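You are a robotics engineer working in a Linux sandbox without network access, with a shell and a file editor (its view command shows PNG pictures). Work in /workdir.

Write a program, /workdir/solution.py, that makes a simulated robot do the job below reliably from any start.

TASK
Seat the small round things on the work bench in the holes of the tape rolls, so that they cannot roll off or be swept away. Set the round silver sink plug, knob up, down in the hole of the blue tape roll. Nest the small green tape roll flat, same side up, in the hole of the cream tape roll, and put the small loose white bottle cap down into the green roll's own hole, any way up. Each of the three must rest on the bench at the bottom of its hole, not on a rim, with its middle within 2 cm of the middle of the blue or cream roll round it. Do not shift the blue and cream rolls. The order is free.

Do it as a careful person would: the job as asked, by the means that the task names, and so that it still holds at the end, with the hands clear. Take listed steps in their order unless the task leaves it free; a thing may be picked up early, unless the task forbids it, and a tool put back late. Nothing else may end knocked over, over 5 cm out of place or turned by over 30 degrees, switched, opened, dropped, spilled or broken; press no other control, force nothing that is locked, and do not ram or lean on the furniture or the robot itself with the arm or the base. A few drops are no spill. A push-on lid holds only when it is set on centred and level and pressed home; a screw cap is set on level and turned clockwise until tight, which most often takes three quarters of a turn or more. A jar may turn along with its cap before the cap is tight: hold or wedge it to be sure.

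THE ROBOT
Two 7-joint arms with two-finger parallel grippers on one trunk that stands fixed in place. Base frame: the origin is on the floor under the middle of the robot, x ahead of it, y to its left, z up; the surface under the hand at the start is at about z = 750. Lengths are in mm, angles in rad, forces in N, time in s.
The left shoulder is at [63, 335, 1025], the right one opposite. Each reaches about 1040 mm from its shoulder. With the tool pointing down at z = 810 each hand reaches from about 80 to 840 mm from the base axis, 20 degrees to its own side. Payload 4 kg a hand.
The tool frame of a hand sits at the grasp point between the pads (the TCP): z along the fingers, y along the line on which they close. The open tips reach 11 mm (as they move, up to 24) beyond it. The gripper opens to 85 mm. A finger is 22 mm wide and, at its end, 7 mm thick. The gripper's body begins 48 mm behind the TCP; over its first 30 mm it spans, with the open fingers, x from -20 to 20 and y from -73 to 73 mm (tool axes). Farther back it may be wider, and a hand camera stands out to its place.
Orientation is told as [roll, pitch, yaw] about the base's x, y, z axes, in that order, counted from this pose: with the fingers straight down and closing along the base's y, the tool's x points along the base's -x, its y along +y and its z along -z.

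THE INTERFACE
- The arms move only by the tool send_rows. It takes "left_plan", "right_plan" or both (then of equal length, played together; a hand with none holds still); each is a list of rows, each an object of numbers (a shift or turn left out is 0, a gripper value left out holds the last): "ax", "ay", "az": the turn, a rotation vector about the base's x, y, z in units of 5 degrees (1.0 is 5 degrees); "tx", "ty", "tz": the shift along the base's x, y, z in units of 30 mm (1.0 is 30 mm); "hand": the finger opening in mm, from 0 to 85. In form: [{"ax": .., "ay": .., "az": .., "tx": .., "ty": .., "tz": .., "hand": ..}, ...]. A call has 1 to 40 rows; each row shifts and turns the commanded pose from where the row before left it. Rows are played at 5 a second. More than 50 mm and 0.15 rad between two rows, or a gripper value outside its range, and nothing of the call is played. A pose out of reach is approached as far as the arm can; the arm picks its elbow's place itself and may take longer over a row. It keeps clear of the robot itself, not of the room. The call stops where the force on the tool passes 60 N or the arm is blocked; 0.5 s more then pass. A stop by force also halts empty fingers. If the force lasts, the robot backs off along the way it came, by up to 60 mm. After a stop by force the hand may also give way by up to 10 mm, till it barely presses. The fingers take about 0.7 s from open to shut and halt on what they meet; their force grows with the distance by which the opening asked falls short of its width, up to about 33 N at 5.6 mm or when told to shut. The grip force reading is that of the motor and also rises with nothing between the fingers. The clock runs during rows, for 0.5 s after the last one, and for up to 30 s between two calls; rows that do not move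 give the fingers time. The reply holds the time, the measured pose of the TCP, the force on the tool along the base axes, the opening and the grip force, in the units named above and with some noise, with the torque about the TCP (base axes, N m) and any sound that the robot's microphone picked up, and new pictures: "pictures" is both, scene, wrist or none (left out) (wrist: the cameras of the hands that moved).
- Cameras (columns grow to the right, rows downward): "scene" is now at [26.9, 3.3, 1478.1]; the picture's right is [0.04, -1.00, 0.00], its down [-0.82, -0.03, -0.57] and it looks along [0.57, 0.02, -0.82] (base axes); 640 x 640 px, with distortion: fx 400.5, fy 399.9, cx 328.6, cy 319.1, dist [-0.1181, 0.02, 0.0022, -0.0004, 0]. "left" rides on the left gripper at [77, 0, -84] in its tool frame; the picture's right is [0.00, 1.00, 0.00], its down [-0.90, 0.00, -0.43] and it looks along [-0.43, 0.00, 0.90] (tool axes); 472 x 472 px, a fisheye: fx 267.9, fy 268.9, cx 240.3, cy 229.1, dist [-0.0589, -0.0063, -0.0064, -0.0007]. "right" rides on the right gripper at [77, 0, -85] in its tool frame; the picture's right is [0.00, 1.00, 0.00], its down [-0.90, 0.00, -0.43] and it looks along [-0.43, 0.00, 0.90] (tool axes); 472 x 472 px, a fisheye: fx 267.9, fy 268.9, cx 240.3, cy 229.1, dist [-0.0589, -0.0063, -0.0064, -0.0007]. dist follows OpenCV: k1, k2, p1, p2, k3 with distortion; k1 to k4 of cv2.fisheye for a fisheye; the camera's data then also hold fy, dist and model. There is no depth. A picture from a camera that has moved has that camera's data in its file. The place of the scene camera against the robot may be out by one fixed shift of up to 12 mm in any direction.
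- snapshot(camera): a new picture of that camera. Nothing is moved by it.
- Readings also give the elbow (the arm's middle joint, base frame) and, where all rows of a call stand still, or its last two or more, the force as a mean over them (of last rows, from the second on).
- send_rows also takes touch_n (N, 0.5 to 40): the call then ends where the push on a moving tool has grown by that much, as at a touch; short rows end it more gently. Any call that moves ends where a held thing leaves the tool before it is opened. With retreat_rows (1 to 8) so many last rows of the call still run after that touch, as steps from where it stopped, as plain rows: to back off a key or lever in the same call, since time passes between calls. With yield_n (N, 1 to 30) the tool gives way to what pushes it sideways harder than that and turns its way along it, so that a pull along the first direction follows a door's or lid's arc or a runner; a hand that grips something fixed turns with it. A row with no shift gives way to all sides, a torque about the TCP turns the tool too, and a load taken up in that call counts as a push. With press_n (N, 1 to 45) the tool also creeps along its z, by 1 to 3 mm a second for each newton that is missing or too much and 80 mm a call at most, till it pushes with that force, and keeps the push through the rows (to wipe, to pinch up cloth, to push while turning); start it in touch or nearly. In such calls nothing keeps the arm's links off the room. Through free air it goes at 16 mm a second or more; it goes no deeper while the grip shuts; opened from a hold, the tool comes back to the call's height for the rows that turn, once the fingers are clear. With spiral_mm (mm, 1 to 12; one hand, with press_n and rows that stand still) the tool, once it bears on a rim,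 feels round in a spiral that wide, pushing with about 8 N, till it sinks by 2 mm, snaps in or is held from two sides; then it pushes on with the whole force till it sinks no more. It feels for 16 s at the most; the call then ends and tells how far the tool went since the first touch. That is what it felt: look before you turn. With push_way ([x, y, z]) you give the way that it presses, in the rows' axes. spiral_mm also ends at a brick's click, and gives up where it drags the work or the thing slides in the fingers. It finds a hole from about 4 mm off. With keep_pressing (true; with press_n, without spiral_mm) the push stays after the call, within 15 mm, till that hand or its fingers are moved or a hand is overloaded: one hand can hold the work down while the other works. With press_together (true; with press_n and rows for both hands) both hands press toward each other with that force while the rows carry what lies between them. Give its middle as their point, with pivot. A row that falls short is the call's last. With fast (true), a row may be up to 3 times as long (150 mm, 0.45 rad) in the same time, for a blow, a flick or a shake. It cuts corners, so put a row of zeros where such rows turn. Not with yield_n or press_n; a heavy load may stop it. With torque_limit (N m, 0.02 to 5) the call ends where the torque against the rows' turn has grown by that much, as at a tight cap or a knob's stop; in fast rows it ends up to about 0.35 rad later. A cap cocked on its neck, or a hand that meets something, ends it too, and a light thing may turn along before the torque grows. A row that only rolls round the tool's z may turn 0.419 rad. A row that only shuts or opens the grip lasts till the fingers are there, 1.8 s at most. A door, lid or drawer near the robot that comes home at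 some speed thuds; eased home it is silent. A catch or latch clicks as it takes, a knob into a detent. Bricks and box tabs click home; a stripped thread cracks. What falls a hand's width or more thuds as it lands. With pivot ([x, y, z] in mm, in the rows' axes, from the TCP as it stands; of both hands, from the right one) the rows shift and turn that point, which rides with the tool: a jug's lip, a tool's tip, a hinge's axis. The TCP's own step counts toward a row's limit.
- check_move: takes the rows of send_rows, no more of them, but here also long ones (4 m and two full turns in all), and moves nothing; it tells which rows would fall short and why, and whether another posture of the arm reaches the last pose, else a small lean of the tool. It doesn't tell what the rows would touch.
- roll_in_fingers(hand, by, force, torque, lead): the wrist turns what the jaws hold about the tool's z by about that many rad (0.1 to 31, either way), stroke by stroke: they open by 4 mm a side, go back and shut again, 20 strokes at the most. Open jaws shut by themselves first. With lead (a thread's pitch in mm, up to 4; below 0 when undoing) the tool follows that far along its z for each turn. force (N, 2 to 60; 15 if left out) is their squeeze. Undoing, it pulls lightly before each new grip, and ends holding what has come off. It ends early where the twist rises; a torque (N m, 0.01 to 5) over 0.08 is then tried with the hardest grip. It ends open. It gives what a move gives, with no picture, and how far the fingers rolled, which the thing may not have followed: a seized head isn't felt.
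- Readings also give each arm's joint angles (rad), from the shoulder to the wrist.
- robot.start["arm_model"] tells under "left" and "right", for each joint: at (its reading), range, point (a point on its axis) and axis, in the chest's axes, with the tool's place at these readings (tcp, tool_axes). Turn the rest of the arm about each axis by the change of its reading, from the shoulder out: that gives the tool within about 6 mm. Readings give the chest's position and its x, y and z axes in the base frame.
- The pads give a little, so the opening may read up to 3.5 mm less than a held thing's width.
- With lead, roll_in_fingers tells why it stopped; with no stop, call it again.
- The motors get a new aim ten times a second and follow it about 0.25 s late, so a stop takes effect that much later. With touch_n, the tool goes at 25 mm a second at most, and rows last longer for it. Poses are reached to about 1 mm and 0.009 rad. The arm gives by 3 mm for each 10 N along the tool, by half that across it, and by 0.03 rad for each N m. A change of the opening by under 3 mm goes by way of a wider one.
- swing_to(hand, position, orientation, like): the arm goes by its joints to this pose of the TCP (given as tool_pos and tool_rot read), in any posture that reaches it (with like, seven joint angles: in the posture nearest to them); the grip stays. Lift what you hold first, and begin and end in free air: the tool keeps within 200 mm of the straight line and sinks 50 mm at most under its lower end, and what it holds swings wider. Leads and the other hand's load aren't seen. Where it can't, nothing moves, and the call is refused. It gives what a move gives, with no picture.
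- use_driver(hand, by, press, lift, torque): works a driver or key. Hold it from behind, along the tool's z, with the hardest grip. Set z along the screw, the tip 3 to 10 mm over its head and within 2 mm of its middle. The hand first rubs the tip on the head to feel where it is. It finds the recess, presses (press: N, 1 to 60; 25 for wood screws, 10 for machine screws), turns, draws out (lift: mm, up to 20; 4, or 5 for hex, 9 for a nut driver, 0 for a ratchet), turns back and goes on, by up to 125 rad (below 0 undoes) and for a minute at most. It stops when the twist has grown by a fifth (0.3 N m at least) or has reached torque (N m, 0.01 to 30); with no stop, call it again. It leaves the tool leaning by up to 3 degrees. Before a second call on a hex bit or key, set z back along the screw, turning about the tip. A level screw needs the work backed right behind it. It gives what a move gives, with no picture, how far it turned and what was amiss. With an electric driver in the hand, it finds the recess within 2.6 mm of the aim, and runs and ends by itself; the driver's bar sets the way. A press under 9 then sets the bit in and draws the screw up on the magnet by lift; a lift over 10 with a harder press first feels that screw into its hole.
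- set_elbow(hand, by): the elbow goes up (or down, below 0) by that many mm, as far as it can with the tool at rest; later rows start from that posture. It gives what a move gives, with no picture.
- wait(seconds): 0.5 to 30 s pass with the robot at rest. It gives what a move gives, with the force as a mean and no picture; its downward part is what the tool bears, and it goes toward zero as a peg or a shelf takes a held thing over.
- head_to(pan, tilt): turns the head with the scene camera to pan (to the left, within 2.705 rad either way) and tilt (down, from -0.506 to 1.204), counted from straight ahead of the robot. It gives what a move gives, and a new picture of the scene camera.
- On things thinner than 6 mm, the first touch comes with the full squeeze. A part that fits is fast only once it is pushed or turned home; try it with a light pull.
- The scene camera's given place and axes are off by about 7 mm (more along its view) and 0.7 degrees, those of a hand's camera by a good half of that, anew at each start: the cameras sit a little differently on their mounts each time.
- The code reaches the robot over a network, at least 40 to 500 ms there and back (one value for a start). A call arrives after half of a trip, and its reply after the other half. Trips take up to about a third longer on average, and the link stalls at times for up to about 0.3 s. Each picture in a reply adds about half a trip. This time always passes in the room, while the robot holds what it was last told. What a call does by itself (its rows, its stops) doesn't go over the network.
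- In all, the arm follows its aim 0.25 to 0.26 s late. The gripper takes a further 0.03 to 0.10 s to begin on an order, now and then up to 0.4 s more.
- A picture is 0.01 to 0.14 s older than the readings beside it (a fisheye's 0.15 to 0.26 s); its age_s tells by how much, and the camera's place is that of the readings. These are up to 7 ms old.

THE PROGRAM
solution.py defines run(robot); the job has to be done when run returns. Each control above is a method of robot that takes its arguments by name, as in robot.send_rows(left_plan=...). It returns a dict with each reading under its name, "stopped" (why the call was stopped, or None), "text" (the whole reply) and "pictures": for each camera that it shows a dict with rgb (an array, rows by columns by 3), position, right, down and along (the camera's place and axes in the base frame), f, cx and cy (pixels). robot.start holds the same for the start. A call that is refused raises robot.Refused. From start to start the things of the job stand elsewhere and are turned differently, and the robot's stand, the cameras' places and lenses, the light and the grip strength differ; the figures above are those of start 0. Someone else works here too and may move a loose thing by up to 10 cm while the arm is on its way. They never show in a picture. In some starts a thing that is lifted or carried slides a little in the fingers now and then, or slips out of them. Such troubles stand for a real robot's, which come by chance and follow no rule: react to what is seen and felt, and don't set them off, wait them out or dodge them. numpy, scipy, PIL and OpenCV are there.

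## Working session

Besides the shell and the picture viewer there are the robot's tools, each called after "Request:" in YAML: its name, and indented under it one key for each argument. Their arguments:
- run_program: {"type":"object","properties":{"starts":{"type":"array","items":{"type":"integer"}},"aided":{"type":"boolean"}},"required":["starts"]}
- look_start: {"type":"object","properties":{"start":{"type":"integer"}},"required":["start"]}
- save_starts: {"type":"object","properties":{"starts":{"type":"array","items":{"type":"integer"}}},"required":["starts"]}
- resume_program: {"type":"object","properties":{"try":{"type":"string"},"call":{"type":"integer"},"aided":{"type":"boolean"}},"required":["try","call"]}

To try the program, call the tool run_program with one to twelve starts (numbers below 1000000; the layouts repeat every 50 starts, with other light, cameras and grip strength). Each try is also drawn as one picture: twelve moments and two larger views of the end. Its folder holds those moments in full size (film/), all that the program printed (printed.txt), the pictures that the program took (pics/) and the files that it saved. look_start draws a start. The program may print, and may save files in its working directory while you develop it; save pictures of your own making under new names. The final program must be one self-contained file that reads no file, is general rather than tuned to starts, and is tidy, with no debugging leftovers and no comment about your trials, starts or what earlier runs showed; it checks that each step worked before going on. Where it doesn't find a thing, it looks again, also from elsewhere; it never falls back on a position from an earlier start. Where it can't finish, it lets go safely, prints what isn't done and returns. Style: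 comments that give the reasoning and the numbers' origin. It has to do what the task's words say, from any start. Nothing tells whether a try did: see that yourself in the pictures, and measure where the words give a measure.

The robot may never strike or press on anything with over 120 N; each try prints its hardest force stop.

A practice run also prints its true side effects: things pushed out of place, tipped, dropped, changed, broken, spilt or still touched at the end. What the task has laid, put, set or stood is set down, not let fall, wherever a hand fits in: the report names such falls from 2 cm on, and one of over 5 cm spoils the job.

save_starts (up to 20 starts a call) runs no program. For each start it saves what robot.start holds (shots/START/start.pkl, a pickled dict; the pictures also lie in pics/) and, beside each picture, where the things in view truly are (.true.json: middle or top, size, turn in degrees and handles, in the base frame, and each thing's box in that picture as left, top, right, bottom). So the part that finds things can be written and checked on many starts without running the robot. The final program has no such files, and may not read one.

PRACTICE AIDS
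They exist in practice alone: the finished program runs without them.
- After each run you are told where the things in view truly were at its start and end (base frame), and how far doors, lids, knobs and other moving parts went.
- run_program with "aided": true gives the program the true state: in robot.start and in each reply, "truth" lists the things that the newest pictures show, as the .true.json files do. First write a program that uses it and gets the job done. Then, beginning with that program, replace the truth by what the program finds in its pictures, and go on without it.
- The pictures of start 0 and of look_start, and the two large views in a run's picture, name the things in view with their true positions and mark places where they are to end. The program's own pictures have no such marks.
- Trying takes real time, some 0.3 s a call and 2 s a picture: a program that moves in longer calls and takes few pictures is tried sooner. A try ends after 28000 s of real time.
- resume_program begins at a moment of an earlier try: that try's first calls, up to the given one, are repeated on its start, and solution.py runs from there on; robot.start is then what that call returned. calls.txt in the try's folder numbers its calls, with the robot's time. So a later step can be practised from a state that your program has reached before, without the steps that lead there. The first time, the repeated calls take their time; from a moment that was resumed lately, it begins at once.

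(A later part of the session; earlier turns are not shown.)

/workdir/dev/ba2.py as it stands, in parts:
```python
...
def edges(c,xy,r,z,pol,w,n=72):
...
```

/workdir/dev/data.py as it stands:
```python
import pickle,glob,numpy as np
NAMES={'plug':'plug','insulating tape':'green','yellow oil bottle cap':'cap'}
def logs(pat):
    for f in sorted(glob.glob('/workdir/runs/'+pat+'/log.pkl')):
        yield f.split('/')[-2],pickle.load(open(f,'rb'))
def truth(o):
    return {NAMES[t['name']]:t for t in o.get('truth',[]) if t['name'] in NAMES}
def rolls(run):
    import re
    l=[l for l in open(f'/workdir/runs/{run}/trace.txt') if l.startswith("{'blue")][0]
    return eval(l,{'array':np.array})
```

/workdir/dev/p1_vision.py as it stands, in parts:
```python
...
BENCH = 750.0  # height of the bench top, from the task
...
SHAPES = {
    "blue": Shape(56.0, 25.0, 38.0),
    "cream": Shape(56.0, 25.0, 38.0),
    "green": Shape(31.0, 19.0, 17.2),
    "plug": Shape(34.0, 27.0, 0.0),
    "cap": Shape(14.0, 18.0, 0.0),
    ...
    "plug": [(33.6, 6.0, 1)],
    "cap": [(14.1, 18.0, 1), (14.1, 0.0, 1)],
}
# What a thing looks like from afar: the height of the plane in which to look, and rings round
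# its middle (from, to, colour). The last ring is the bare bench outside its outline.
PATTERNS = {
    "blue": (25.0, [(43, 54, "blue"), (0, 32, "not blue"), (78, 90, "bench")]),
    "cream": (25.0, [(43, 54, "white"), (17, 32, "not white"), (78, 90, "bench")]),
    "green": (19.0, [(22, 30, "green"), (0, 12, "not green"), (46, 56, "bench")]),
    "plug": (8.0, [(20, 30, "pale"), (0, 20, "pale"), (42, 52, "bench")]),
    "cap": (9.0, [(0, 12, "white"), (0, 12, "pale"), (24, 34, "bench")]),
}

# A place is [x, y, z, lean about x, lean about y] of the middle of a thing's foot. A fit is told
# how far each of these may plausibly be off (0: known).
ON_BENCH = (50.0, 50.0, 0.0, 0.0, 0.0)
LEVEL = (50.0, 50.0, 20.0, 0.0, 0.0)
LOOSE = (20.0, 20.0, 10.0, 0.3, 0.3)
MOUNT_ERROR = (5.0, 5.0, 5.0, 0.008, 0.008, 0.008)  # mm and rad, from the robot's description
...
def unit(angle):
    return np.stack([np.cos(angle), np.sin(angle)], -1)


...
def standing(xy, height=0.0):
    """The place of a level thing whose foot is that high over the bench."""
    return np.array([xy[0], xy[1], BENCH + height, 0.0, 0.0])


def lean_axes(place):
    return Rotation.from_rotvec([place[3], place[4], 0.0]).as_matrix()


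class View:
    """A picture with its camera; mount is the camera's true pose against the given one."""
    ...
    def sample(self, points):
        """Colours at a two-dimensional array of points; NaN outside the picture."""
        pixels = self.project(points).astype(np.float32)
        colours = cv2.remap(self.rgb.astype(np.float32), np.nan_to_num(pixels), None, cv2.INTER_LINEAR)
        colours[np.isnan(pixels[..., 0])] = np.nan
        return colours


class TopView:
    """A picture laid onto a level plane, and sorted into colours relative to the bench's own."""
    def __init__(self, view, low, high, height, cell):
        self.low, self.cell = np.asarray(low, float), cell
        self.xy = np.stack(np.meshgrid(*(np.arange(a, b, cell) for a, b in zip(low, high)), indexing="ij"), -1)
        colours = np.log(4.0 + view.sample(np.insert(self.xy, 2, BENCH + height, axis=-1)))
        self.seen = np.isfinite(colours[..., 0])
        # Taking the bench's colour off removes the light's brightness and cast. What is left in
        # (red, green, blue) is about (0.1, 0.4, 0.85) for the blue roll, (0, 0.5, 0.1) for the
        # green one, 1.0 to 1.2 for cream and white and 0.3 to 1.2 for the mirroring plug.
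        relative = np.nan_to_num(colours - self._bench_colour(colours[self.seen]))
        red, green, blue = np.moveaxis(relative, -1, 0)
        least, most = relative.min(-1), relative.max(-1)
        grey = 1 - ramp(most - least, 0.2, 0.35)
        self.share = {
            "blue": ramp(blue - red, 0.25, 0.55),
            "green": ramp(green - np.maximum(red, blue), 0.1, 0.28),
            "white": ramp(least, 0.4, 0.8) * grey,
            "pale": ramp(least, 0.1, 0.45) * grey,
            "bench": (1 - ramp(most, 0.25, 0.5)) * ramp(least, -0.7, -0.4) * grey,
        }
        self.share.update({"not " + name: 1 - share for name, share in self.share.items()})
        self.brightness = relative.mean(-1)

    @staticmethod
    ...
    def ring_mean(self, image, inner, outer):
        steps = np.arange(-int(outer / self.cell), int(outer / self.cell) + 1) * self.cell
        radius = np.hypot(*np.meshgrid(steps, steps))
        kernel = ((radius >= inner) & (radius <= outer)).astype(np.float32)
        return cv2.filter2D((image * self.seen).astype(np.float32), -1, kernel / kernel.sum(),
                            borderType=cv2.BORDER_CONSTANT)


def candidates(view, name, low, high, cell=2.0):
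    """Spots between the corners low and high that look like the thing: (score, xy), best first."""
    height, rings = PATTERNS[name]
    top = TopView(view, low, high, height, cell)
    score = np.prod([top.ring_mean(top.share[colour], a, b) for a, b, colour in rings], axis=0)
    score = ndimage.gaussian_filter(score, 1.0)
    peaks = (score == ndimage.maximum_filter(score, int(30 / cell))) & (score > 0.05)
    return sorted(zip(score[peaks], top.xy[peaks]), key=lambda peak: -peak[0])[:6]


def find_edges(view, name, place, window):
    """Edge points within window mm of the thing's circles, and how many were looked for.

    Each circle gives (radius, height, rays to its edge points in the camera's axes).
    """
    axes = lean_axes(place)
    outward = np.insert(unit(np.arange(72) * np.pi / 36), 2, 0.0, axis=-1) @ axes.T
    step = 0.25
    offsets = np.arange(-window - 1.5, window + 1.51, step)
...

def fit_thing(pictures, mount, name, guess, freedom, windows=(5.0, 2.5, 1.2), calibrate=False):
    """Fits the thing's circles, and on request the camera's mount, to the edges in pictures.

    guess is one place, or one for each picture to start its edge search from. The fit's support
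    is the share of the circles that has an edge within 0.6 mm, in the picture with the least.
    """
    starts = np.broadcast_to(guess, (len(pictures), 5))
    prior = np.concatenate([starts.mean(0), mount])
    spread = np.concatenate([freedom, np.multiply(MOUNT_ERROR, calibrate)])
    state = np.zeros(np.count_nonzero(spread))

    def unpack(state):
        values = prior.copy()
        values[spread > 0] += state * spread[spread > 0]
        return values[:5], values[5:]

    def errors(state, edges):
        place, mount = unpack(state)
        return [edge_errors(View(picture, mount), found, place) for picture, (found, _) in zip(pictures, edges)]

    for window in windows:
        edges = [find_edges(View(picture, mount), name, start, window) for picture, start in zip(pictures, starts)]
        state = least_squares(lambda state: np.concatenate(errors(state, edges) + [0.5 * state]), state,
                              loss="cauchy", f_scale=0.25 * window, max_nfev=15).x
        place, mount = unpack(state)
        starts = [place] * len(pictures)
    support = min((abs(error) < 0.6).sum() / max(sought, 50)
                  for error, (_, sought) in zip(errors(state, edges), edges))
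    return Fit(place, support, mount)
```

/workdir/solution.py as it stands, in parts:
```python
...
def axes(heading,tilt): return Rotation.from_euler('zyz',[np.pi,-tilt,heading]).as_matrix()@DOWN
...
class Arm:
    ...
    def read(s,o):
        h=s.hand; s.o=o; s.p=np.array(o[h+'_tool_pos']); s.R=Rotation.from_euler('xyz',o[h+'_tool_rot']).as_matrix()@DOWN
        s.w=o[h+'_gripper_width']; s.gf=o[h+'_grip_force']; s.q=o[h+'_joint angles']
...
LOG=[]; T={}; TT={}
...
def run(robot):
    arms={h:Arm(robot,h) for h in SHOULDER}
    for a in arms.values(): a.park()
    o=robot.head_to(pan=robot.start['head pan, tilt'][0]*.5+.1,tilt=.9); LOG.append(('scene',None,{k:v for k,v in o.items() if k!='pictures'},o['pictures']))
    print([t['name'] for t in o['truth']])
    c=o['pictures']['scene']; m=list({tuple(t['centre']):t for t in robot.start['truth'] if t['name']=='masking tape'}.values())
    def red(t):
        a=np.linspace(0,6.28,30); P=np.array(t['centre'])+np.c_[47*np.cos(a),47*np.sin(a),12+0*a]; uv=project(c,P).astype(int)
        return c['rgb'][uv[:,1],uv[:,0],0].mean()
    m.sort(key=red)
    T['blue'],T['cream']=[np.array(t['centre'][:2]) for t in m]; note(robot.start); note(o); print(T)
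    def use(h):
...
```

View /workdir/dev/a.png

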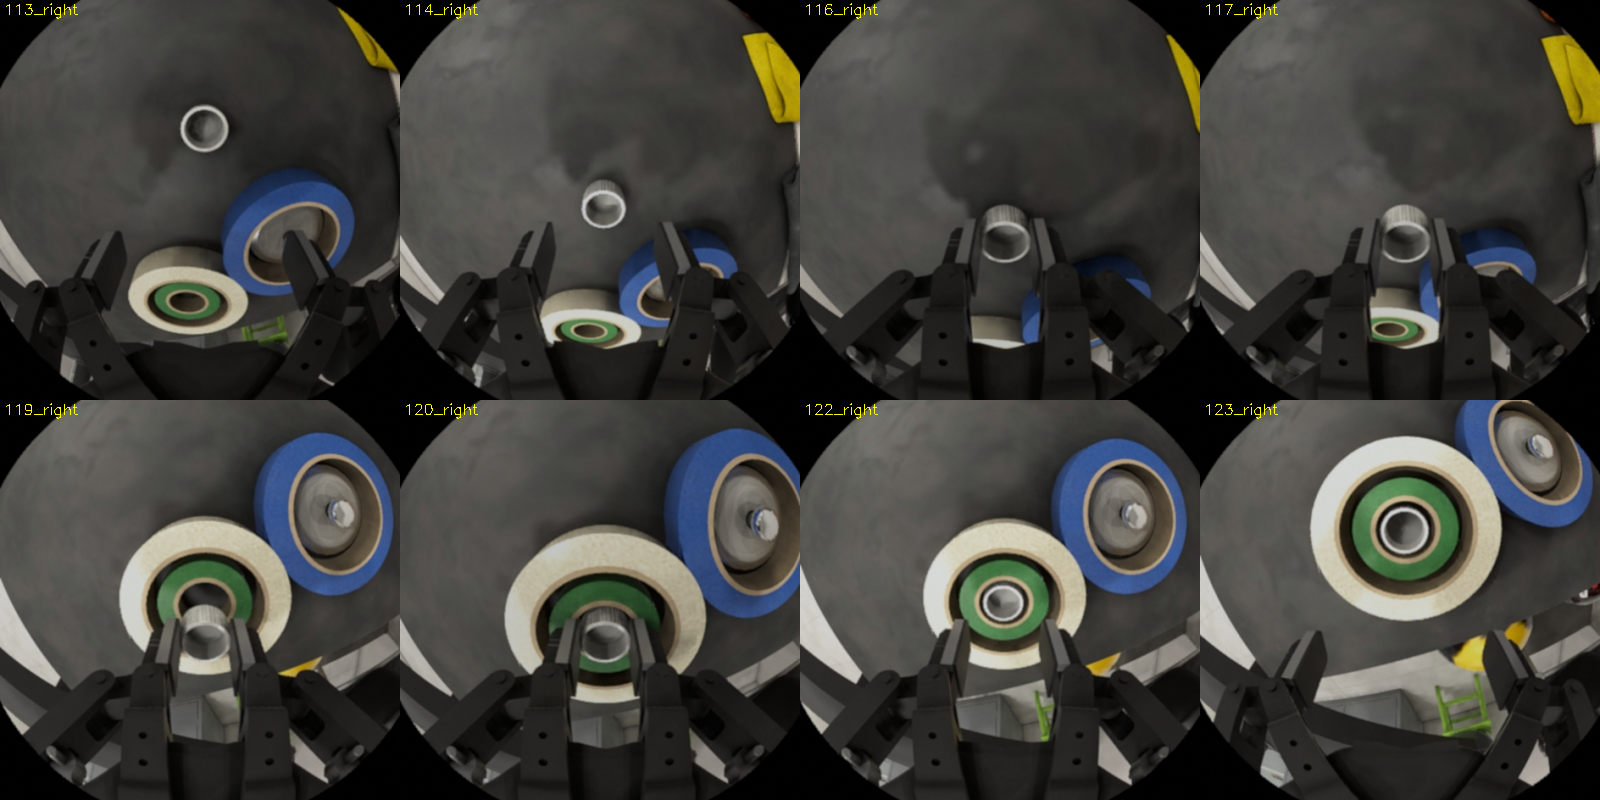

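```bash
cd /workdir; cat > dev/p2_motion.py <<'EOF'


SHOULDER = {"left": np.array([63.0, 335.0, 1025.0]), "right": np.array([63.0, -335.0, 1025.0])}
# Here an arm is out of the other's way and out of the head's view of the bench.
PARK = {"left": np.array([175.0, 750.0, 1080.0]), "right": np.array([450.0, -520.0, 1080.0])}
FINGERS_DOWN = np.diag([-1.0, 1.0, -1.0])
WRIST = 309.5  # from the wrist's middle to the TCP, in the arm model
OPEN = 85.0
TILTS = np.radians(np.arange(71))  # beyond 70 degrees the gripper's body would meet the bench
# At this tilt the hand camera looks straight down on what the fingers hold, and it stands only
# 34 mm instead of 77 mm out toward whatever is behind the thing.
USUAL_TILT = np.radians(25)

# The hand works with its camera ahead. heading is the way that the camera stands out, and the
# fingers point forward along it by tilt; so they always close along a level line.
Pose = namedtuple("Pose", "position heading tilt")


class Setback(Exception):
    """A step did not go as meant; the hand lets go and the step begins anew with a look."""


def azimuth(hand, xy):
    away = xy[..., :2] - SHOULDER[hand][:2]
    return np.arctan2(away[..., 1], away[..., 0])


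def tool_axes(heading, tilt):
    return Rotation.from_euler("zyz", [np.pi, -tilt, heading]).as_matrix() @ FINGERS_DOWN


def tips_at(xy, height, heading, tilt, opening):
    """The pose with the fingertips either side of xy, their lowest corner that high over the bench."""
    # The fingers swing on 57 mm links: their tips are 11 mm beyond the TCP when open, 24 when shut.
    beyond = np.sqrt(57.15**2 - (opening / 2 - 5.9) ** 2) - 32.85
    # The pads are 22 mm wide. The more they tilt, the nearer their low corner is brought to xy,
    # since that corner is what reaches down along a round thing's side.
    back = beyond * np.sin(tilt) - 11 * np.cos(tilt) + 11 * np.tan(np.pi / 4 - tilt)
    z = BENCH + height + beyond * np.cos(tilt) + 11 * np.sin(tilt)
    return Pose(np.append(xy[:2] - back * unit(heading), z), heading, tilt)


def raised(pose, by):
    return pose._replace(position=pose.position + [0.0, 0.0, by])


# Where the wrist is at each tilt, for fingertips on the bench at the origin and heading 0.
WRIST_PLACES = np.array([tips_at(np.zeros(2), 0.0, 0.0, tilt, 30.0).position - WRIST * tool_axes(0.0, tilt)[:, 2]
                         for tilt in TILTS])


def reachable(hand, xy, turn=0.0, heights=(5.0, 50.0)):
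    """For each of TILTS, whether the tips get to xy, heading that far off the line from the shoulder.

    The arm model lets the wrist be 260 to 735 mm from the shoulder. Some of that is left unused,
    as the arm is exact only with a bend in the elbow; the steepest tilts are the last resort.
    """
    ahead = unit(azimuth(hand, xy) + turn)[..., None, :] * WRIST_PLACES[:, :1]
    level = np.linalg.norm(xy[..., None, :2] + ahead - SHOULDER[hand][:2], axis=-1)
    spans = np.array([np.hypot(level, WRIST_PLACES[:, 2] + height - SHOULDER[hand][2]) for height in heights])
    return ((spans > 330.0) & (spans < np.interp(TILTS, [0.8, 1.15], [715.0, 730.0]))).all(0)


def nearest_tilt(allowed, wanted=USUAL_TILT):
    return TILTS[allowed][abs(TILTS[allowed] - wanted).argmin()]


class Arm:
    """One arm: its last readings, its commanded pose (aim) and its camera's mount once measured."""

    def __init__(self, robot, hand):
        self.robot, self.hand = robot, hand
        self.mount = None
        self.parked = False
        self._read(robot.start)
        # Count the heading's full turns so that coming round to the working heading brings the
        # last joint to the middle of its range and not against its end.
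        last_joint = robot.start[hand + "_joint angles"][6] * robot.start["arm_model"][hand]["axis"][6][2]
        self._aim_as_measured(azimuth(hand, self.position) + last_joint)

    def _read(self, reply):
        self.position = np.array(reply[self.hand + "_tool_pos"])
        self.axes = Rotation.from_euler("xyz", reply[self.hand + "_tool_rot"]).as_matrix() @ FINGERS_DOWN
        self.opening = reply[self.hand + "_gripper_width"]
        self.picture = (reply.get("pictures") or {}).get(self.hand)

    def _aim_as_measured(self, near_heading):
        heading = np.arctan2(self.axes[0, 1], -self.axes[1, 1])
        heading += 2 * np.pi * np.round((near_heading - heading) / (2 * np.pi))
        self.aim = Pose(self.position, heading, np.arctan2(self.axes[:2, 2] @ unit(heading), -self.axes[2, 2]))

    def _send(self, rows, **options):
        reply = self.robot.send_rows(**{self.hand + "_plan": rows}, **options)
        self._read(reply)
        return reply["stopped"]

    def _rows_to(self, poses, step):
        """Rows along straight lines through the poses, each with the heading that it ends at."""
        last = self.aim
        for pose in poses:
            turn = np.hypot(pose.heading - last.heading, pose.tilt - last.tilt)
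            count = 1 + int(max(np.linalg.norm(pose.position - last.position) / step, turn / 0.13))
            angles = np.linspace(last[1:], pose[1:], count + 1)
            for before, after in zip(angles, angles[1:]):
                spin = Rotation.from_matrix(tool_axes(*after) @ tool_axes(*before).T).as_rotvec()
                values = [*(spin / np.radians(5)), *((pose.position - last.position) / count / 30)]
                yield dict(zip(("ax", "ay", "az", "tx", "ty", "tz"), map(float, values))), after[0]
            last = pose

    def move(self, *poses, step=45.0, opening=None, picture=False, gently=False):
        """Goes through the poses, step mm a row. Going gently it halts at a touch, and says so."""
        rows, headings = map(list, zip(*self._rows_to(poses, step)))
        if opening is not None:
            rows[0]["hand"] = float(opening)
        if picture:
            rows += [{"tx": 0.0}] * 3  # the arm is 0.25 s late and the picture 0.26 s old
        self.parked = False
        for first in range(0, len(rows), 40):
            options = {"touch_n": 3.0} if gently else {}  # well over the force reading's noise
            if picture and first + 40 >= len(rows):
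                options["pictures"] = "wrist"
            stopped = self._send(rows[first:first + 40], **options)
            if stopped:
                self._aim_as_measured(np.mean(headings[min(first, len(headings) - 1):first + 40]))
                if gently and "as was asked" in stopped:
                    return True
                raise Setback(stopped)
        self.aim = poses[-1]
        if np.linalg.norm(self.position - self.aim.position) > 10.0:
            self._aim_as_measured(self.aim.heading)
            raise Setback("the arm fell short of its aim")
        return False

    def correct(self, position):
        """Takes out the millimetre or two by which a long move misses."""
        for _ in range(2):
            miss = position - self.position
            if np.linalg.norm(miss) > 0.8:
                self.move(self.aim._replace(position=self.aim.position + miss))

    def grip(self, opening):
        self._send([{"hand": float(np.clip(opening, 0.0, OPEN))}])

    def swing(self, goal, **options):
        """Goes round the shoulder, on an arc that keeps high for as long as it can."""
        shoulder = SHOULDER[self.hand][:2]
        start, end = (np.array([np.linalg.norm(pose.position[:2] - shoulder), azimuth(self.hand, pose.position),
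                                pose.position[2], pose.heading, pose.tilt]) for pose in (self.aim, goal))
        poses = []
        for share in (0.25, 0.5, 0.75):
            distance, angle, z, heading, tilt = start + share * (end - start)
            z += abs(end[2] - start[2]) * share * (1 - share)
            poses.append(Pose(np.append(shoulder + distance * unit(angle), z), heading, tilt))
        self.move(*poses, goal, **options)

    def travel(self, goal, **options):
        (self.swing if self.parked else self.move)(goal, **options)

    def park(self):
        if not self.parked:
            self.swing(Pose(PARK[self.hand], azimuth(self.hand, PARK[self.hand]), 0.0), opening=OPEN)
            self.parked = True

    def look_at(self, xy, height, turn=0.0):
        """A picture of the spot, with the tips that high and short of it, out of the camera's way."""
        outward = unit(azimuth(self.hand, xy))
        for nearer in sorted(range(-100, 500, 20), key=abs):
            spot = xy[:2] - 45.0 * unit(azimuth(self.hand, xy) + turn) - nearer * outward
            # A turned hand gains no reach by tilting; it would only look away from the spot.
            tilts = reachable(self.hand, spot, turn, (height,)) & ((turn == 0) | (TILTS <= USUAL_TILT))
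            if tilts.any():
                pose = tips_at(spot, height, azimuth(self.hand, spot) + turn, nearest_tilt(tilts), OPEN)
                self.travel(pose, opening=OPEN, picture=True)
                return self.picture
        raise Setback("no view of the spot is within reach")
EOF
cat > dev/p3_job.py <<'EOF'


STEPS = (("plug", "blue"), ("green", "cream"), ("cap", "green"))
LABELS = {"blue": "blue roll", "cream": "cream roll", "green": "green roll", "plug": "plug", "cap": "cap"}
# How each thing is held: its width between the pads, the opening before the grip, the height of
# the tips over its foot, the lowest that the tips may go over its hole, and the most tilt there.
# The plug is held by its knob and goes right down. No finger fits into the 7 and 3 mm gaps round
# the other two, so they are held by their top 9 mm and let go with the tips 1 mm over the rim,
# by when they are well inside their holes.
Grip = namedtuple("Grip", "width opening tips floor most_tilt")
GRIPS = {
    "plug": Grip(20.5, 45.0, 12.0, 0.0, np.radians(45)),
    "green": Grip(61.5, OPEN, 10.0, 26.0, np.radians(30)),
    "cap": Grip(27.5, 55.0, 9.0, 20.0, np.radians(30)),
}
Plan = namedtuple("Plan", "hand turn tilt direct")
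WORK_AREA = (np.array([250.0, -600.0]), np.array([1150.0, 1000.0]))  # what the arms can reach ahead
CLOSE_LOOK, WIDE_LOOK = 60.0, 160.0  # heights of the tips; the wide look shows 300 mm all round
# Heights of a carried thing's foot: so low over bare bench that a slip is harmless, and over the
# rolls (25 mm) with room to spare for a thing that sags in the fingers.
CARRY_LOW, CARRY_HIGH = 15.0, 40.0
ATTEMPTS = 14


def is_flat(place):
    return not place[3:].any() and place[2] == BENCH


class Job:
    def __init__(self, robot):
        self.robot = robot
        self.arms = {hand: Arm(robot, hand) for hand in SHOULDER}
        self.arm = None  # the arm that is out over the bench; the other is parked
        self.places = {}  # where each thing was last seen
        self.measured = set()  # the things whose place is from a hand camera, not the head's
        self.in_view = set()  # the things in the last look
        self.bare = None  # the bench from the head, and each spot's distance from its edge or clutter
        self.held = None  # the name of the thing in the fingers
        self.offset = None  # its foot in the tool's frame

    # Finding things

    def head_view(self, aside=0.0):
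        """The head starts out turned toward the work, and the work area lies more to the left."""
        self.use(None)
        pan = 0.5 * self.robot.start["head pan, tilt"][0] + 0.1 + aside
        return View(self.robot.head_to(pan=pan, tilt=0.9)["pictures"]["scene"])

    def survey(self):
        """First places of all things, good to 40 mm, and the map of the bare bench."""
        view = self.head_view()
        top = TopView(view, *WORK_AREA, 0.0, 4.0)
        bare = ndimage.gaussian_filter(top.share["bench"] * top.seen, 1.0) > 0.5
        for name, shape in SHAPES.items():
            spots = [xy for xy in candidates(view, name, *WORK_AREA) if self.gap(xy, name) > 0]
            if spots:
                self.places[name] = standing(spots[0])
                # The things of the job move, so they are wiped from the map, with what they hide.
                behind = (spots[0] - view.position[:2]) * shape.height / (view.position[2] - BENCH)
                bare |= np.linalg.norm(top.xy - spots[0] - behind / 2, axis=-1) < shape.radius + 25.0
        self.bare = top, ndimage.distance_transform_edt(bare) * top.cell

    def gap(self, xy, *but):
        """The distance from the spots xy to the nearest thing of the job."""
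        return np.min([np.linalg.norm(xy - place[:2], axis=-1) - SHAPES[name].radius
                       for name, place in self.places.items() if name not in but]
                      + [np.full(xy.shape[:-1], np.inf)], axis=0)

    def room(self, xy, *but):
        """Like gap, with the clutter and the bench's edges counted too."""
        top, distance = self.bare
        cells = np.moveaxis((xy - top.low) / top.cell, -1, 0)
        return np.minimum(self.gap(xy, *but), ndimage.map_coordinates(distance, cells, order=0))

    def use(self, hand):
        """Parks the other arm, and has this one's camera measured before it is first trusted."""
        for arm in self.arms.values():
            if arm.hand != hand:
                arm.park()
        self.arm = self.arms.get(hand)
        if self.arm and self.arm.mount is None:
            self.calibrate(hand)

    def calibrate(self, hand):
        """The camera sits up to 5 mm off its given place, more than the holes have to spare.

        Views of one big roll from different sides and heights agree only for the true mount.
        """
        def remoteness(roll):
            return np.linalg.norm(self.places[roll][:2] - SHOULDER[hand][:2]) if roll in self.places else np.inf

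        arm = self.arms[hand]
        for roll in sorted(("blue", "cream"), key=remoteness):
            for xy, _ in self.leads(roll, close_first=False):
                self.arm = arm
                pictures, guesses = [], []
                for height, turn in ((WIDE_LOOK, 0.0), (CLOSE_LOOK, -1.1), (40.0, 0.0), (CLOSE_LOOK, 1.1)):
                    pictures.append(arm.look_at(xy, height, turn))
                    spots = candidates(View(pictures[-1]), roll, xy - 200.0, xy + 200.0)
                    if not spots:
                        break
                    xy = spots[0]
                    guesses.append(standing(xy))
                else:
                    fit = fit_thing(pictures, np.zeros(6), roll, guesses, ON_BENCH, calibrate=True)
                    if fit.support > 0.6:
                        arm.mount, self.places[roll] = fit.mount, fit.place
                        self.measured.add(roll)
                        return
        raise Setback("neither big roll is to be seen")

    def leads(self, name, close_first=True):
        """Where to look for the thing and from how high: its last place, then all that the head finds."""
        if name in self.measured and close_first:
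            yield self.places[name][:2], CLOSE_LOOK
        if name in self.places:
            yield self.places[name][:2], WIDE_LOOK
        for aside in (0.0, 0.5, -0.5):
            for xy in candidates(self.head_view(aside), name, *WORK_AREA)[:2]:
                if any(reachable(hand, xy).any() for hand in self.arms):
                    yield xy, WIDE_LOOK

    def look(self, subject, xy, height):
        """Looks at the spot for the subject, and notes all other things that show."""
        if not (self.arm and reachable(self.arm.hand, xy).any()):
            self.use(min(self.arms, key=lambda hand: np.linalg.norm(xy - SHOULDER[hand][:2])))
        picture = self.arm.look_at(xy, height)
        self.in_view = set()
        for name in SHAPES:
            known = [self.places[name][:2]] if name in self.places else []
            place = recognise(picture, self.arm.mount, name, xy, known, thorough=name == subject)
            if place is not None:
                self.in_view.add(name)
                # A glimpse from the side is less exact than an earlier look from above.
                if name == subject or name not in self.measured or np.linalg.norm(place - self.places[name]) > 4.0:
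                    self.places[name] = place
                self.measured.add(name)

    def find(self, name):
        """Ends with the thing measured from close above."""
        for xy, height in self.leads(name):
            self.look(name, xy, height)
            if name in self.in_view and (height > CLOSE_LOOK or np.linalg.norm(self.places[name][:2] - xy) > 30.0):
                self.look(name, self.places[name][:2], CLOSE_LOOK)
            if name in self.in_view:
                return
        raise LookupError(f"the {LABELS[name]} is not to be seen")

    # Planning

    def plan(self, name, host):
        """The arm, turn and tilt of the grip, and whether that grip serves over the hole as well."""
        xy, grip = self.places[name][:2], GRIPS[name]
        options = []
        for hand in self.arms:
            for turn in np.radians(np.arange(-90, 91, 15)):
                across = unit(azimuth(hand, xy) + turn + np.pi / 2) * (grip.opening / 2 + 4.0)
                # 18 mm round a fingertip's middle holds its corners with 5 mm to spare.
                cramped = max(0.0, 18.0 - self.gap(xy + np.array([across, -across]), name).min())
                fetch = reachable(hand, xy, turn) & reachable(hand, xy)
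                direct = fetch & reachable(hand, self.places[host]) & (TILTS <= grip.most_tilt)
                for tilts in (direct, fetch):
                    if tilts.any():
                        plan = Plan(hand, turn, nearest_tilt(tilts), tilts is direct)
                        # In degrees of tilt: room for the fingers comes first, then saving a
                        # second grip, then saving a change of arms.
                        cost = (np.degrees(abs(plan.tilt - USUAL_TILT) + 0.3 * abs(turn)) + 20.0 * cramped
                                + 60.0 * (not plan.direct) + 12.0 * self.arms[hand].parked)
                        options.append((cost, plan))
        if not options:
            raise LookupError(f"the {LABELS[name]} is out of reach")
        return min(options)[1]

    def spots_in_reach(self, tilt):
        """A grid of spots that the working arm can carry a thing to at this tilt."""
        spots = self.bare[0].xy[::5, ::5].reshape(-1, 2)
        return spots[reachable(self.arm.hand, spots)[:, abs(TILTS - tilt).argmin()]]

    def stopover(self, name, host, tilt):
        """A free spot to fetch a far thing to, from where one grip takes it into its hole."""
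        spots, goal = self.spots_in_reach(tilt), self.places[host][:2]
        onward = np.any([reachable(hand, spots) & reachable(hand, goal) & (TILTS < USUAL_TILT)
                         for hand in self.arms], axis=(0, 2))
        way = np.linalg.norm(spots - self.places[name][:2], axis=1) + np.linalg.norm(spots - goal, axis=1)
        merit = np.minimum(self.room(spots, name), 100.0) - 0.15 * way - 100.0 * ~onward
        return spots[merit.argmax()]

    def route(self, name, goal, tilt):
        """Spots along a way with one bend that keeps off other things, clutter and the bench's edges."""
        start = self.places[name][:2]
        bends = np.vstack([(start + goal) / 2, self.spots_in_reach(tilt)])
        legs = [np.linspace(start, bends, 25, axis=1), np.linspace(bends, goal, 25, axis=1)]
        at_goal = [other for other, place in self.places.items() if np.linalg.norm(place[:2] - goal) < 20.0]
        cost = 0.0
        for leg in legs:
            crowding = np.maximum(SHAPES[name].radius + 60.0 - self.room(leg, name, *at_goal), 0.0) / 20.0
            cost += np.linalg.norm(leg[:, -1] - leg[:, 0], axis=1) * (1.0 + crowding**2).mean(1)
        return np.vstack([leg[cost.argmin()] for leg in legs])

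    # Handling

    def foot(self):
        return self.arm.position + self.arm.axes @ self.offset

    def holding_at(self, xy, height):
        """The pose that has the held thing's foot that high over the spot."""
        heading, tilt = azimuth(self.arm.hand, xy), self.arm.aim.tilt
        return Pose(standing(xy, height)[:3] - tool_axes(heading, tilt) @ self.offset, heading, tilt)

    def tip_height(self):
        at_bench = tips_at(np.zeros(2), 0.0, 0.0, self.arm.aim.tilt, self.arm.opening)
        return self.arm.position[2] - at_bench.position[2]

    def pick(self, name, plan):
        arm, grip = self.arm, GRIPS[name]
        # A roll that is only fetched is gripped over its whole height.
        tips = 3.0 if name == "green" and not plan.direct else grip.tips
        heading = azimuth(arm.hand, self.places[name]) + plan.turn
        arm.travel(raised(tips_at(self.places[name], tips, heading, plan.tilt, grip.width), 35.0),
                   opening=grip.opening, picture=True)
        fit = fit_thing([arm.picture], arm.mount, name, self.places[name], ON_BENCH)
        if fit.support < 0.5:
            raise Setback("it is no longer where it was seen")
        self.places[name] = fit.place
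        pose = tips_at(fit.place, tips, heading, plan.tilt, grip.width)
        if arm.move(pose, step=5.0, gently=True):
            raise Setback("the fingers met something on their way down")
        arm.correct(pose.position)
        # 8 mm short of the width gives the full force, and no snap that would flip a slipping thing.
        arm.grip(grip.width - 8.0)
        # The fingers centre the thing between them.
        self.held, self.offset = name, (fit.place[:3] - arm.position) @ arm.axes * [1.0, 0.0, 1.0]
        if not self.grips_right():
            raise Setback("the fingers did not close on it")

    def grips_right(self):
        return abs(self.arm.opening - GRIPS[self.held].width) < 3.5

    def sits_right(self):
        """Measures the held thing in the last picture: still level and well up between the pads?"""
        arm, expected = self.arm, self.foot()
        if not self.grips_right():
            raise Setback("it slipped out of the fingers")
        fit = fit_thing([arm.picture], arm.mount, self.held, np.append(expected, [0.0, 0.0]), IN_HAND)
        if fit.support < 0.45 or np.linalg.norm(fit.place[3:]) > 0.15 or expected[2] - fit.place[2] > 5.0:
            return False
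        self.offset = (fit.place[:3] - arm.position) @ arm.axes
        return True

    def carry(self, way):
        """Takes the held thing along the way, low until it must pass over something.

        Returns the spot where it left the low level, which is free to put the thing back on.
        """
        free = self.gap(way, self.held) > SHAPES[self.held].radius + 25.0
        end = len(way) - 1 if free.all() else max(free.argmin() - 1, 0)
        bend = len(way) // 2
        low, high = ([bend, end], []) if end > bend else ([end], [bend])
        self.arm.move(raised(self.arm.aim, CARRY_LOW), *(self.holding_at(way[i], CARRY_LOW) for i in low),
                      step=25.0, picture=True)
        if end < len(way) - 1:
            if not self.sits_right():
                raise Setback("it has slid in the fingers")
            self.arm.move(*(self.holding_at(way[i], CARRY_HIGH) for i in [end, *high, -1]), step=25.0, picture=True)
        return way[end]

    def seat(self, host, origin, refuge):
        """Lowers the held thing into the hole under it, or else takes it back to free bench."""
        arm, grip = self.arm, GRIPS[self.held]
        fit = fit_thing([arm.picture], arm.mount, host, self.places[host], ON_BENCH)
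        if fit.support < 0.3:
            self.take_back(origin, "the roll is no longer where it was seen")
        if not self.sits_right():
            self.take_back(refuge, "it has slid in the fingers")
        over_rim = self.holding_at(fit.place[:2], SHAPES[host].height + 6.0)
        if arm.move(over_rim, step=5.0, gently=True):
            self.take_back(refuge, "it met something over the hole")
        arm.correct(over_rim.position)
        # Down to the bench, and 3 mm more to be sure of the touch, or till the tips near the rim.
        depth = min(self.foot()[2] - BENCH + 3.0, self.tip_height() - grip.floor)
        bottom = arm.position[2] - depth
        if arm.move(raised(arm.aim, -depth), step=4.0, gently=True) and arm.position[2] > bottom + 7.0:
            self.take_back(refuge, "it came down on the rim")
        self.release()

    def take_back(self, xy, why):
        self.arm.move(raised(self.arm.aim, BENCH + CARRY_HIGH + 5.0 - self.foot()[2]),
                      self.holding_at(xy, CARRY_HIGH + 5.0), step=25.0)
        raise Setback(why)

    def release(self):
        self.places[self.held] = standing(self.foot())
        self.arm.grip(GRIPS[self.held].width + 12.0)
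        self.held = None

    def clear_hand(self):
        """Sets down whatever the hand holds, where it is, and lifts the fingers clear."""
        if self.held:
            if self.arm.opening > GRIPS[self.held].width - 6.0:
                self.arm.move(raised(self.arm.aim, BENCH - 2.0 - self.foot()[2]), step=4.0, gently=True)
            self.release()
        if self.arm and self.tip_height() < CLOSE_LOOK - 10.0:
            self.arm.move(raised(self.arm.aim, CLOSE_LOOK - self.tip_height()), step=15.0)

    # The steps

    def is_seated(self, name, host):
        """Flat on the bench with its outline inside the hole, which puts it within 11 mm of the middle."""
        play = SHAPES[host].hole - SHAPES[name].radius
        return (name in self.in_view and is_flat(self.places[name])
                and np.linalg.norm(self.places[name][:2] - self.places[host][:2]) < play + 2.0)

    def attempt(self, name, host):
        """Returns True if the thing is seen to be seated; else it has one go at that."""
        if name in self.places and host in self.places and self.gap(self.places[name][:2], name) > 0:
            self.use(self.plan(name, host).hand)
        self.find(host)
        if self.is_seated(name, host):
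            return True
        self.find(name)
        if self.is_seated(name, host):
            return True
        if not is_flat(self.places[name]):
            self.nudge(name, host)
            return False
        plan = self.plan(name, host)
        self.use(plan.hand)
        goal = self.places[host][:2] if plan.direct else self.stopover(name, host, plan.tilt)
        self.pick(name, plan)
        origin = self.places[name][:2]
        refuge = self.carry(self.route(name, goal, plan.tilt))
        if plan.direct:
            self.seat(host, origin, refuge)
        return False

    def nudge(self, name, host):
        raise Setback("it is not flat")

    def step(self, name, host):
        """Returns None once the thing is seen seated, else why it is not."""
        why = None
        for _ in range(ATTEMPTS):
            try:
                self.clear_hand()
                if self.attempt(name, host):
                    return None
                why = "it was not seen to be seated"
            except (Setback, self.robot.Refused) as setback:
                why = str(setback)
                print(f"{LABELS[name]}: {why}; looking again")
            except LookupError as missing:
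                return str(missing)
        return why


def run(robot):
    job = Job(robot)
    undone = {}
    try:
        job.survey()
        # The second round checks that the earlier steps have held through the later ones.
        for name, host in STEPS + STEPS[:2]:
            if not undone.get(name):
                undone[name] = f"the {LABELS[host]} is not seated" if undone.get(host) else job.step(name, host)
    finally:
        job.clear_hand()
        job.use(None)
    for name, host in STEPS:
        if undone[name]:
            print(f"Not done: the {LABELS[name]} into the {LABELS[host]}, because {undone[name]}.")
    if not any(undone.values()):
        print("Done: the plug, the green roll and the cap are seen seated.")
EOF
python3 - <<'EOF'
import re
p='/workdir/dev/p1_vision.py'; s=open(p).read()
s=s.replace('''"cap": [(14.1, 18.0, 1), (14.1, 0.0, 1)],''','''"cap": [(13.8, 18.0, 1), (14.0, 0.0, 1)],''')
a=s.index('# What a thing looks like from afar'); b=s.index('# A place is')
s=s[:a]+'''# What a thing looks like from afar: the height of the plane in which to look, and rings round
# its middle (from, to, colour, weight). It mostly has bare bench round it, but not inside a roll;
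# the cap is white all over from above, but only a pale ring when it is upside down.
PATTERNS = {
    "blue": (25.0, [(43, 54, "blue", 1.0), (0, 32, "not blue", 1.0), (78, 90, "bench", 0.7)]),
    "cream": (25.0, [(43, 54, "white", 1.0), (17, 32, "not white", 1.0), (78, 90, "bench", 0.7)]),
    "green": (19.0, [(22, 30, "green", 1.0), (0, 12, "not green", 1.0), (46, 56, "bench", 0.6)]),
    "plug": (8.0, [(20, 30, "pale", 1.0), (0, 20, "pale", 1.0), (42, 52, "not pale", 1.0), (42, 52, "bench", 0.6)]),
    "cap": (12.0, [(8, 13, "pale", 1.0), (0, 12, "white", 0.5), (23, 31, "not pale", 1.0), (23, 31, "bench", 0.5)]),
}

'''+s[b:]
s=s.replace('''LEVEL = (50.0, 50.0, 20.0, 0.0, 0.0)
''','''IN_HAND = (5.0, 5.0, 3.0, 0.05, 0.05)
''')
a=s.index('def candidates'); b=s.index('def find_edges')
s=s[:a]+'''def candidates(view, name, low, high):
    """Spots between the corners low and high that have the thing's colours, the likeliest first."""
    height, rings = PATTERNS[name]
    top = TopView(view, low, high, height, 2.0)
    score = np.prod([1 - weight + weight * top.ring_mean(top.share[colour], inner, outer)
                     for inner, outer, colour, weight in rings], axis=0)
    score = ndimage.gaussian_filter(score, 1.0)
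    peaks = (score == ndimage.maximum_filter(score, 15)) & (score > 0.12)
    return top.xy[peaks][np.argsort(-score[peaks])][:4]


'''+s[b:]
s+='''

def recognise(picture, mount, name, near, known, thorough):
    """The thing's place from a hand camera's picture of the spot near, or None.

    Colours and earlier known spots only give guesses; the circles' edges decide. If no thing flat
    on the bench fits, a thorough search tries one that lies on a rim or leans against it.
    """
    view = View(picture, mount)
    spots = [*candidates(view, name, near - 300.0, near + 300.0), *known]
    fits = [fit_thing([picture], mount, name, standing(xy), ON_BENCH) for xy in spots]
    best = max(fits, key=lambda fit: fit.support, default=None)
    if best and best.support > 0.65:
        return best.place
    return None
'''
s=s.replace("        self.brightness = relative.mean(-1)\n","")
s=s.replace("            if not spots:","            if not len(spots):")
open(p,'w').write(s)
p='/workdir/dev/p3_job.py'; s=open(p).read()
s=s.replace("                    if not spots:\n                        break","                    if len(spots) == 0:\n                        break")
open(p,'w').write(s)
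EOF
cat > dev/spy.py <<'EOF'


# ---------------- development only ----------------
import builtins, pickle, time, traceback
_F = open('trace.txt', 'w')
def trace(*a): builtins.print(*a, file=_F, flush=True)
def print(*a): trace('>>>', *a); builtins.print(*[str(x)[:110] for x in a])
np.set_printoptions(precision=1, suppress=True, linewidth=200)
_N = {'plug': 'plug', 'insulating tape': 'green', 'yellow oil bottle cap': 'cap'}
TRUE = {}; LOG = []; ROLLS = []; TAG = ['']
def _note(o):
    for t in o.get('truth', []):
        n = _N.get(t['name'])
        if n:
            k = (tuple(t['centre']), t['tilt'])
            if n in TRUE and TRUE[n] != k: trace('          truth', n, k)
            TRUE[n] = k
    r = [np.array(t['centre'][:2]) for t in o.get('truth', []) if t['name'] == 'masking tape']
    for x in r:
        ROLLS[:] = [y for y in ROLLS if np.linalg.norm(x - y) > 60] + [x]
def terr(name, place):
    if name in TRUE:
        c = place[:3] + lean_axes(place)[:, 2] * SHAPES[name].height / 2
        return c - TRUE[name][0]
    if name in ('blue', 'cream') and ROLLS: return min((place[:2] - r for r in ROLLS), key=np.linalg.norm)
    return None
class Spy:
    def __init__(s, robot): s.r = robot; s.start = robot.start; s.Refused = robot.Refused; s.n = 0; _note(robot.start)
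    def __getattr__(s, k):
        f = getattr(s.r, k)
        def g(**kw):
            o = f(**kw); s.n += 1
            if k == 'send_rows':
                h = 'left' if 'left_plan' in kw else 'right'
                trace(f"{s.n:3d} {o['clock']:6.1f} {h[0]} {TAG[-1]:10s} n{len(kw[h + '_plan']):<2d}", np.array(o[h + '_tool_pos']), 'w', o[h + '_gripper_width'], o[h + '_grip_force'],
                      'q', np.array(o[h + '_joint angles']), (o['stopped'] or '')[:75], [l for l in o['text'].split('\n') if 'sound' in l or 'heard' in l] or '')
            else: trace(f"{s.n:3d}", k, kw)
            if o.get('pictures'):
                _note(o); LOG.append(dict(n=s.n, tag=TAG[-1], pictures=o['pictures'], true=dict(TRUE), rolls=list(ROLLS), mounts={h: a.mount for h, a in JOB[0].arms.items()} if JOB else {}))
            return o
        return g
JOB = []
def _wrap(name):
    f = getattr(Job, name)
    def g(self, *a, **kw):
        JOB[:] = [self]; TAG.append(name)
        try: r = f(self, *a, **kw)
        finally: TAG.pop()
        if name == 'survey': trace('    survey', {k: (v[:2], terr(k, v)) for k, v in self.places.items()})
        if name == 'calibrate': trace('    mount', self.arm.mount[:3], self.arm.mount[3:] * 1000)
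        if name == 'look': trace('    look', a[0], a[2], ' '.join(f"{k}{'' if is_flat(self.places[k]) else '(NOT FLAT)'} {terr(k, self.places[k]) if TRUE else self.places[k][:2]}" for k in self.in_view))
        if name == 'plan': trace('    plan', a, r.hand, int(np.degrees(r.turn)), round(np.degrees(r.tilt)), r.direct)
        if name == 'route': trace('    route', r[0], r[25], r[-1])
        return r
    setattr(Job, name, g)
for _n in ('survey', 'calibrate', 'look', 'plan', 'route', 'pick', 'carry', 'seat', 'clear_hand', 'nudge', 'take_back', 'head_view'): _wrap(_n)
_fit = fit_thing
def fit_thing(pictures, mount, name, guess, freedom, *a, **kw):
    f = _fit(pictures, mount, name, guess, freedom, *a, **kw)
    if TAG[-1] != 'look':
        trace('      fit', name, 'sup', round(f.support, 2), 'moved', f.place[:3] - np.reshape(guess, (-1, 5))[0, :3], 'lean', np.degrees(f.place[3:]), 'err', terr(name, f.place), TRUE.get(name, (0, ''))[1])
    return f
_run = run
def setup(robot): pass
def run(robot):
    t = time.process_time(); spy = Spy(robot)
    try:
        setup(spy); _run(spy)
    except Exception: print(traceback.format_exc()[-100:]); trace(traceback.format_exc())
    trace('cpu', time.process_time() - t, 'END', TRUE, ROLLS)
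    pickle.dump(LOG, open('log.pkl', 'wb'))
EOF
cat > dev/build.sh <<'EOF'
#!/bin/bash
# build.sh [extra dev files]: the program, followed by the named development tails
cd /workdir/dev; cat p0_head.py p1_vision.py p2_motion.py p3_job.py > prog.py; cat prog.py "$@" > ../solution.py; python3 -m py_compile ../solution.py; rm -rf ../__pycache__
EOF
chmod +x dev/build.sh; cat > dev/p0_head.py <<'EOF'
"""Seats the plug in the blue roll, the green roll in the cream roll and the cap in the green roll.

The head camera gives rough places. A hand camera, calibrated on a big roll, then measures each
thing by fitting its circles to the edges in the picture. A thing is carried low and round the
others, measured again in the fingers, lowered into its hole and looked at once more. Whatever
goes amiss, the hand lets go and the step begins anew from what is seen. Lengths are in mm.
"""
EOF
dev/build.sh spy.py
cat > dev/t_scene.py <<'EOF'
import sys,pickle; sys.path.insert(0,'dev')
from prog import *
from data import *
np.set_printoptions(precision=0,suppress=True,linewidth=200)
ims=[]
for r,L in logs('00[456]*'):
    if L[0][0]!='scene': continue
    o,p=L[0][2],L[0][3]['scene']; T={k:np.array(v['centre'][:2]) for k,v in truth(o).items()}
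    try: R=rolls(r); T['blue'],T['cream']=R['blue'],R['cream']
    except Exception: continue
    j=Job.__new__(Job); j.places={}; j.head_view=lambda: View(p); j.survey()
    print(r,{k:(j.places[k][:2]-T[k]).tolist() if k in j.places else None for k in T})
    top,d=j.bare
    im=np.nan_to_num(View(p).sample(np.insert(top.xy,2,750,axis=-1))).astype(np.uint8)
    im2=cv2.applyColorMap(np.clip(d*2,0,255).astype(np.uint8),cv2.COLORMAP_JET)
    ims.append(np.hstack([im[::-1,::-1,::-1],im2[::-1,::-1]]))
while len(ims)%2: ims.append(ims[0]*0)
cv2.imwrite('dev/a.png',np.vstack([np.hstack(ims[i:i+2]) for i in range(0,len(ims),2)]))
EOF
python3 dev/t_scene.py
```

```text
006_start1 {'plug': [8.0, 3.0], 'green': [13.0, 4.0], 'cap': [12.0, 4.0], 'blue': [11.0, 3.0], 'cream': [11.0, 3.0]}
006_start10 {'plug': [23.0, -12.0], 'green': [25.0, -6.0], 'cap': [27.0, -15.0], 'blue': [18.0, -19.0], 'cream': [23.0, -10.0]}
006_start2 {'plug': [4.0, 14.0], 'green': [10.0, 10.0], 'cap': [11.0, 11.0], 'blue': [9.0, 5.0], 'cream': [5.0, 7.0]}
006_start4 {'plug': [7.0, -5.0], 'green': [11.0, -4.0], 'cap': [14.0, -3.0], 'blue': [11.0, -3.0], 'cream': [10.0, -3.0]}
006_start5 {'plug': [-4.0, -2.0], 'green': [3.0, -1.0], 'cap': [3.0, -1.0], 'blue': [2.0, -2.0], 'cream': [1.0, -1.0]}
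006_start6 {'plug': [8.0, 3.0], 'green': [8.0, 2.0], 'cap': [15.0, 2.0], 'blue': [17.0, 0.0], 'cream': [14.0, 0.0]}
006_start7 {'plug': [17.0, 5.0], 'green': [16.0, -1.0], 'cap': [17.0, -1.0], 'blue': [13.0, -9.0], 'cream': [11.0, -5.0]}
006_start8 {'plug': [6.0, 14.0], 'green': [11.0, 15.0], 'cap': [10.0, 14.0], 'blue': [7.0, 8.0], 'cream': [9.0, 11.0]}
```

View /workdir/dev/a.png

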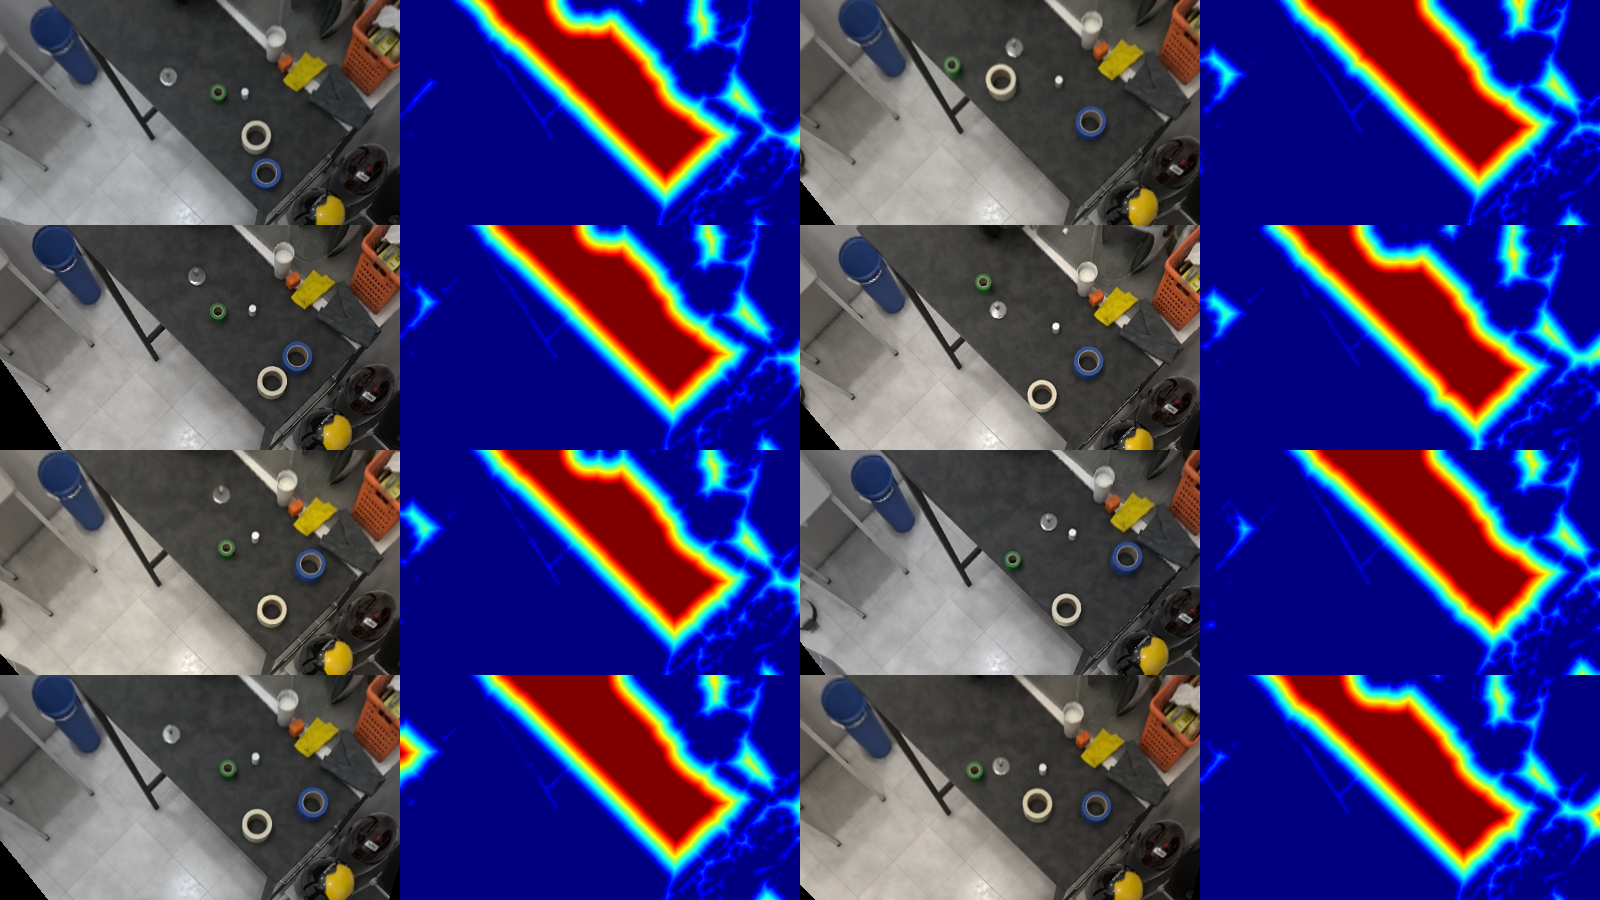

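```bash
cd /workdir; python3 - <<'EOF'
p='/workdir/dev/p3_job.py'; s=open(p).read()
s=s.replace('''        self.bare = top, ndimage.distance_transform_edt(bare) * top.cell
''','''        distance = ndimage.distance_transform_edt(bare) * top.cell
        # Shadows on the floor have the bench's colour too; the bench is the largest such patch.
        patches = ndimage.label(distance > 30.0)[0]
        bench = patches == np.bincount(patches[patches > 0], minlength=1).argmax()
        self.bare = top, np.where(bench, distance, np.minimum(distance, 30.0))
''')
open(p,'w').write(s)
EOF
dev/build.sh spy.py
```

```text
(no output)
```

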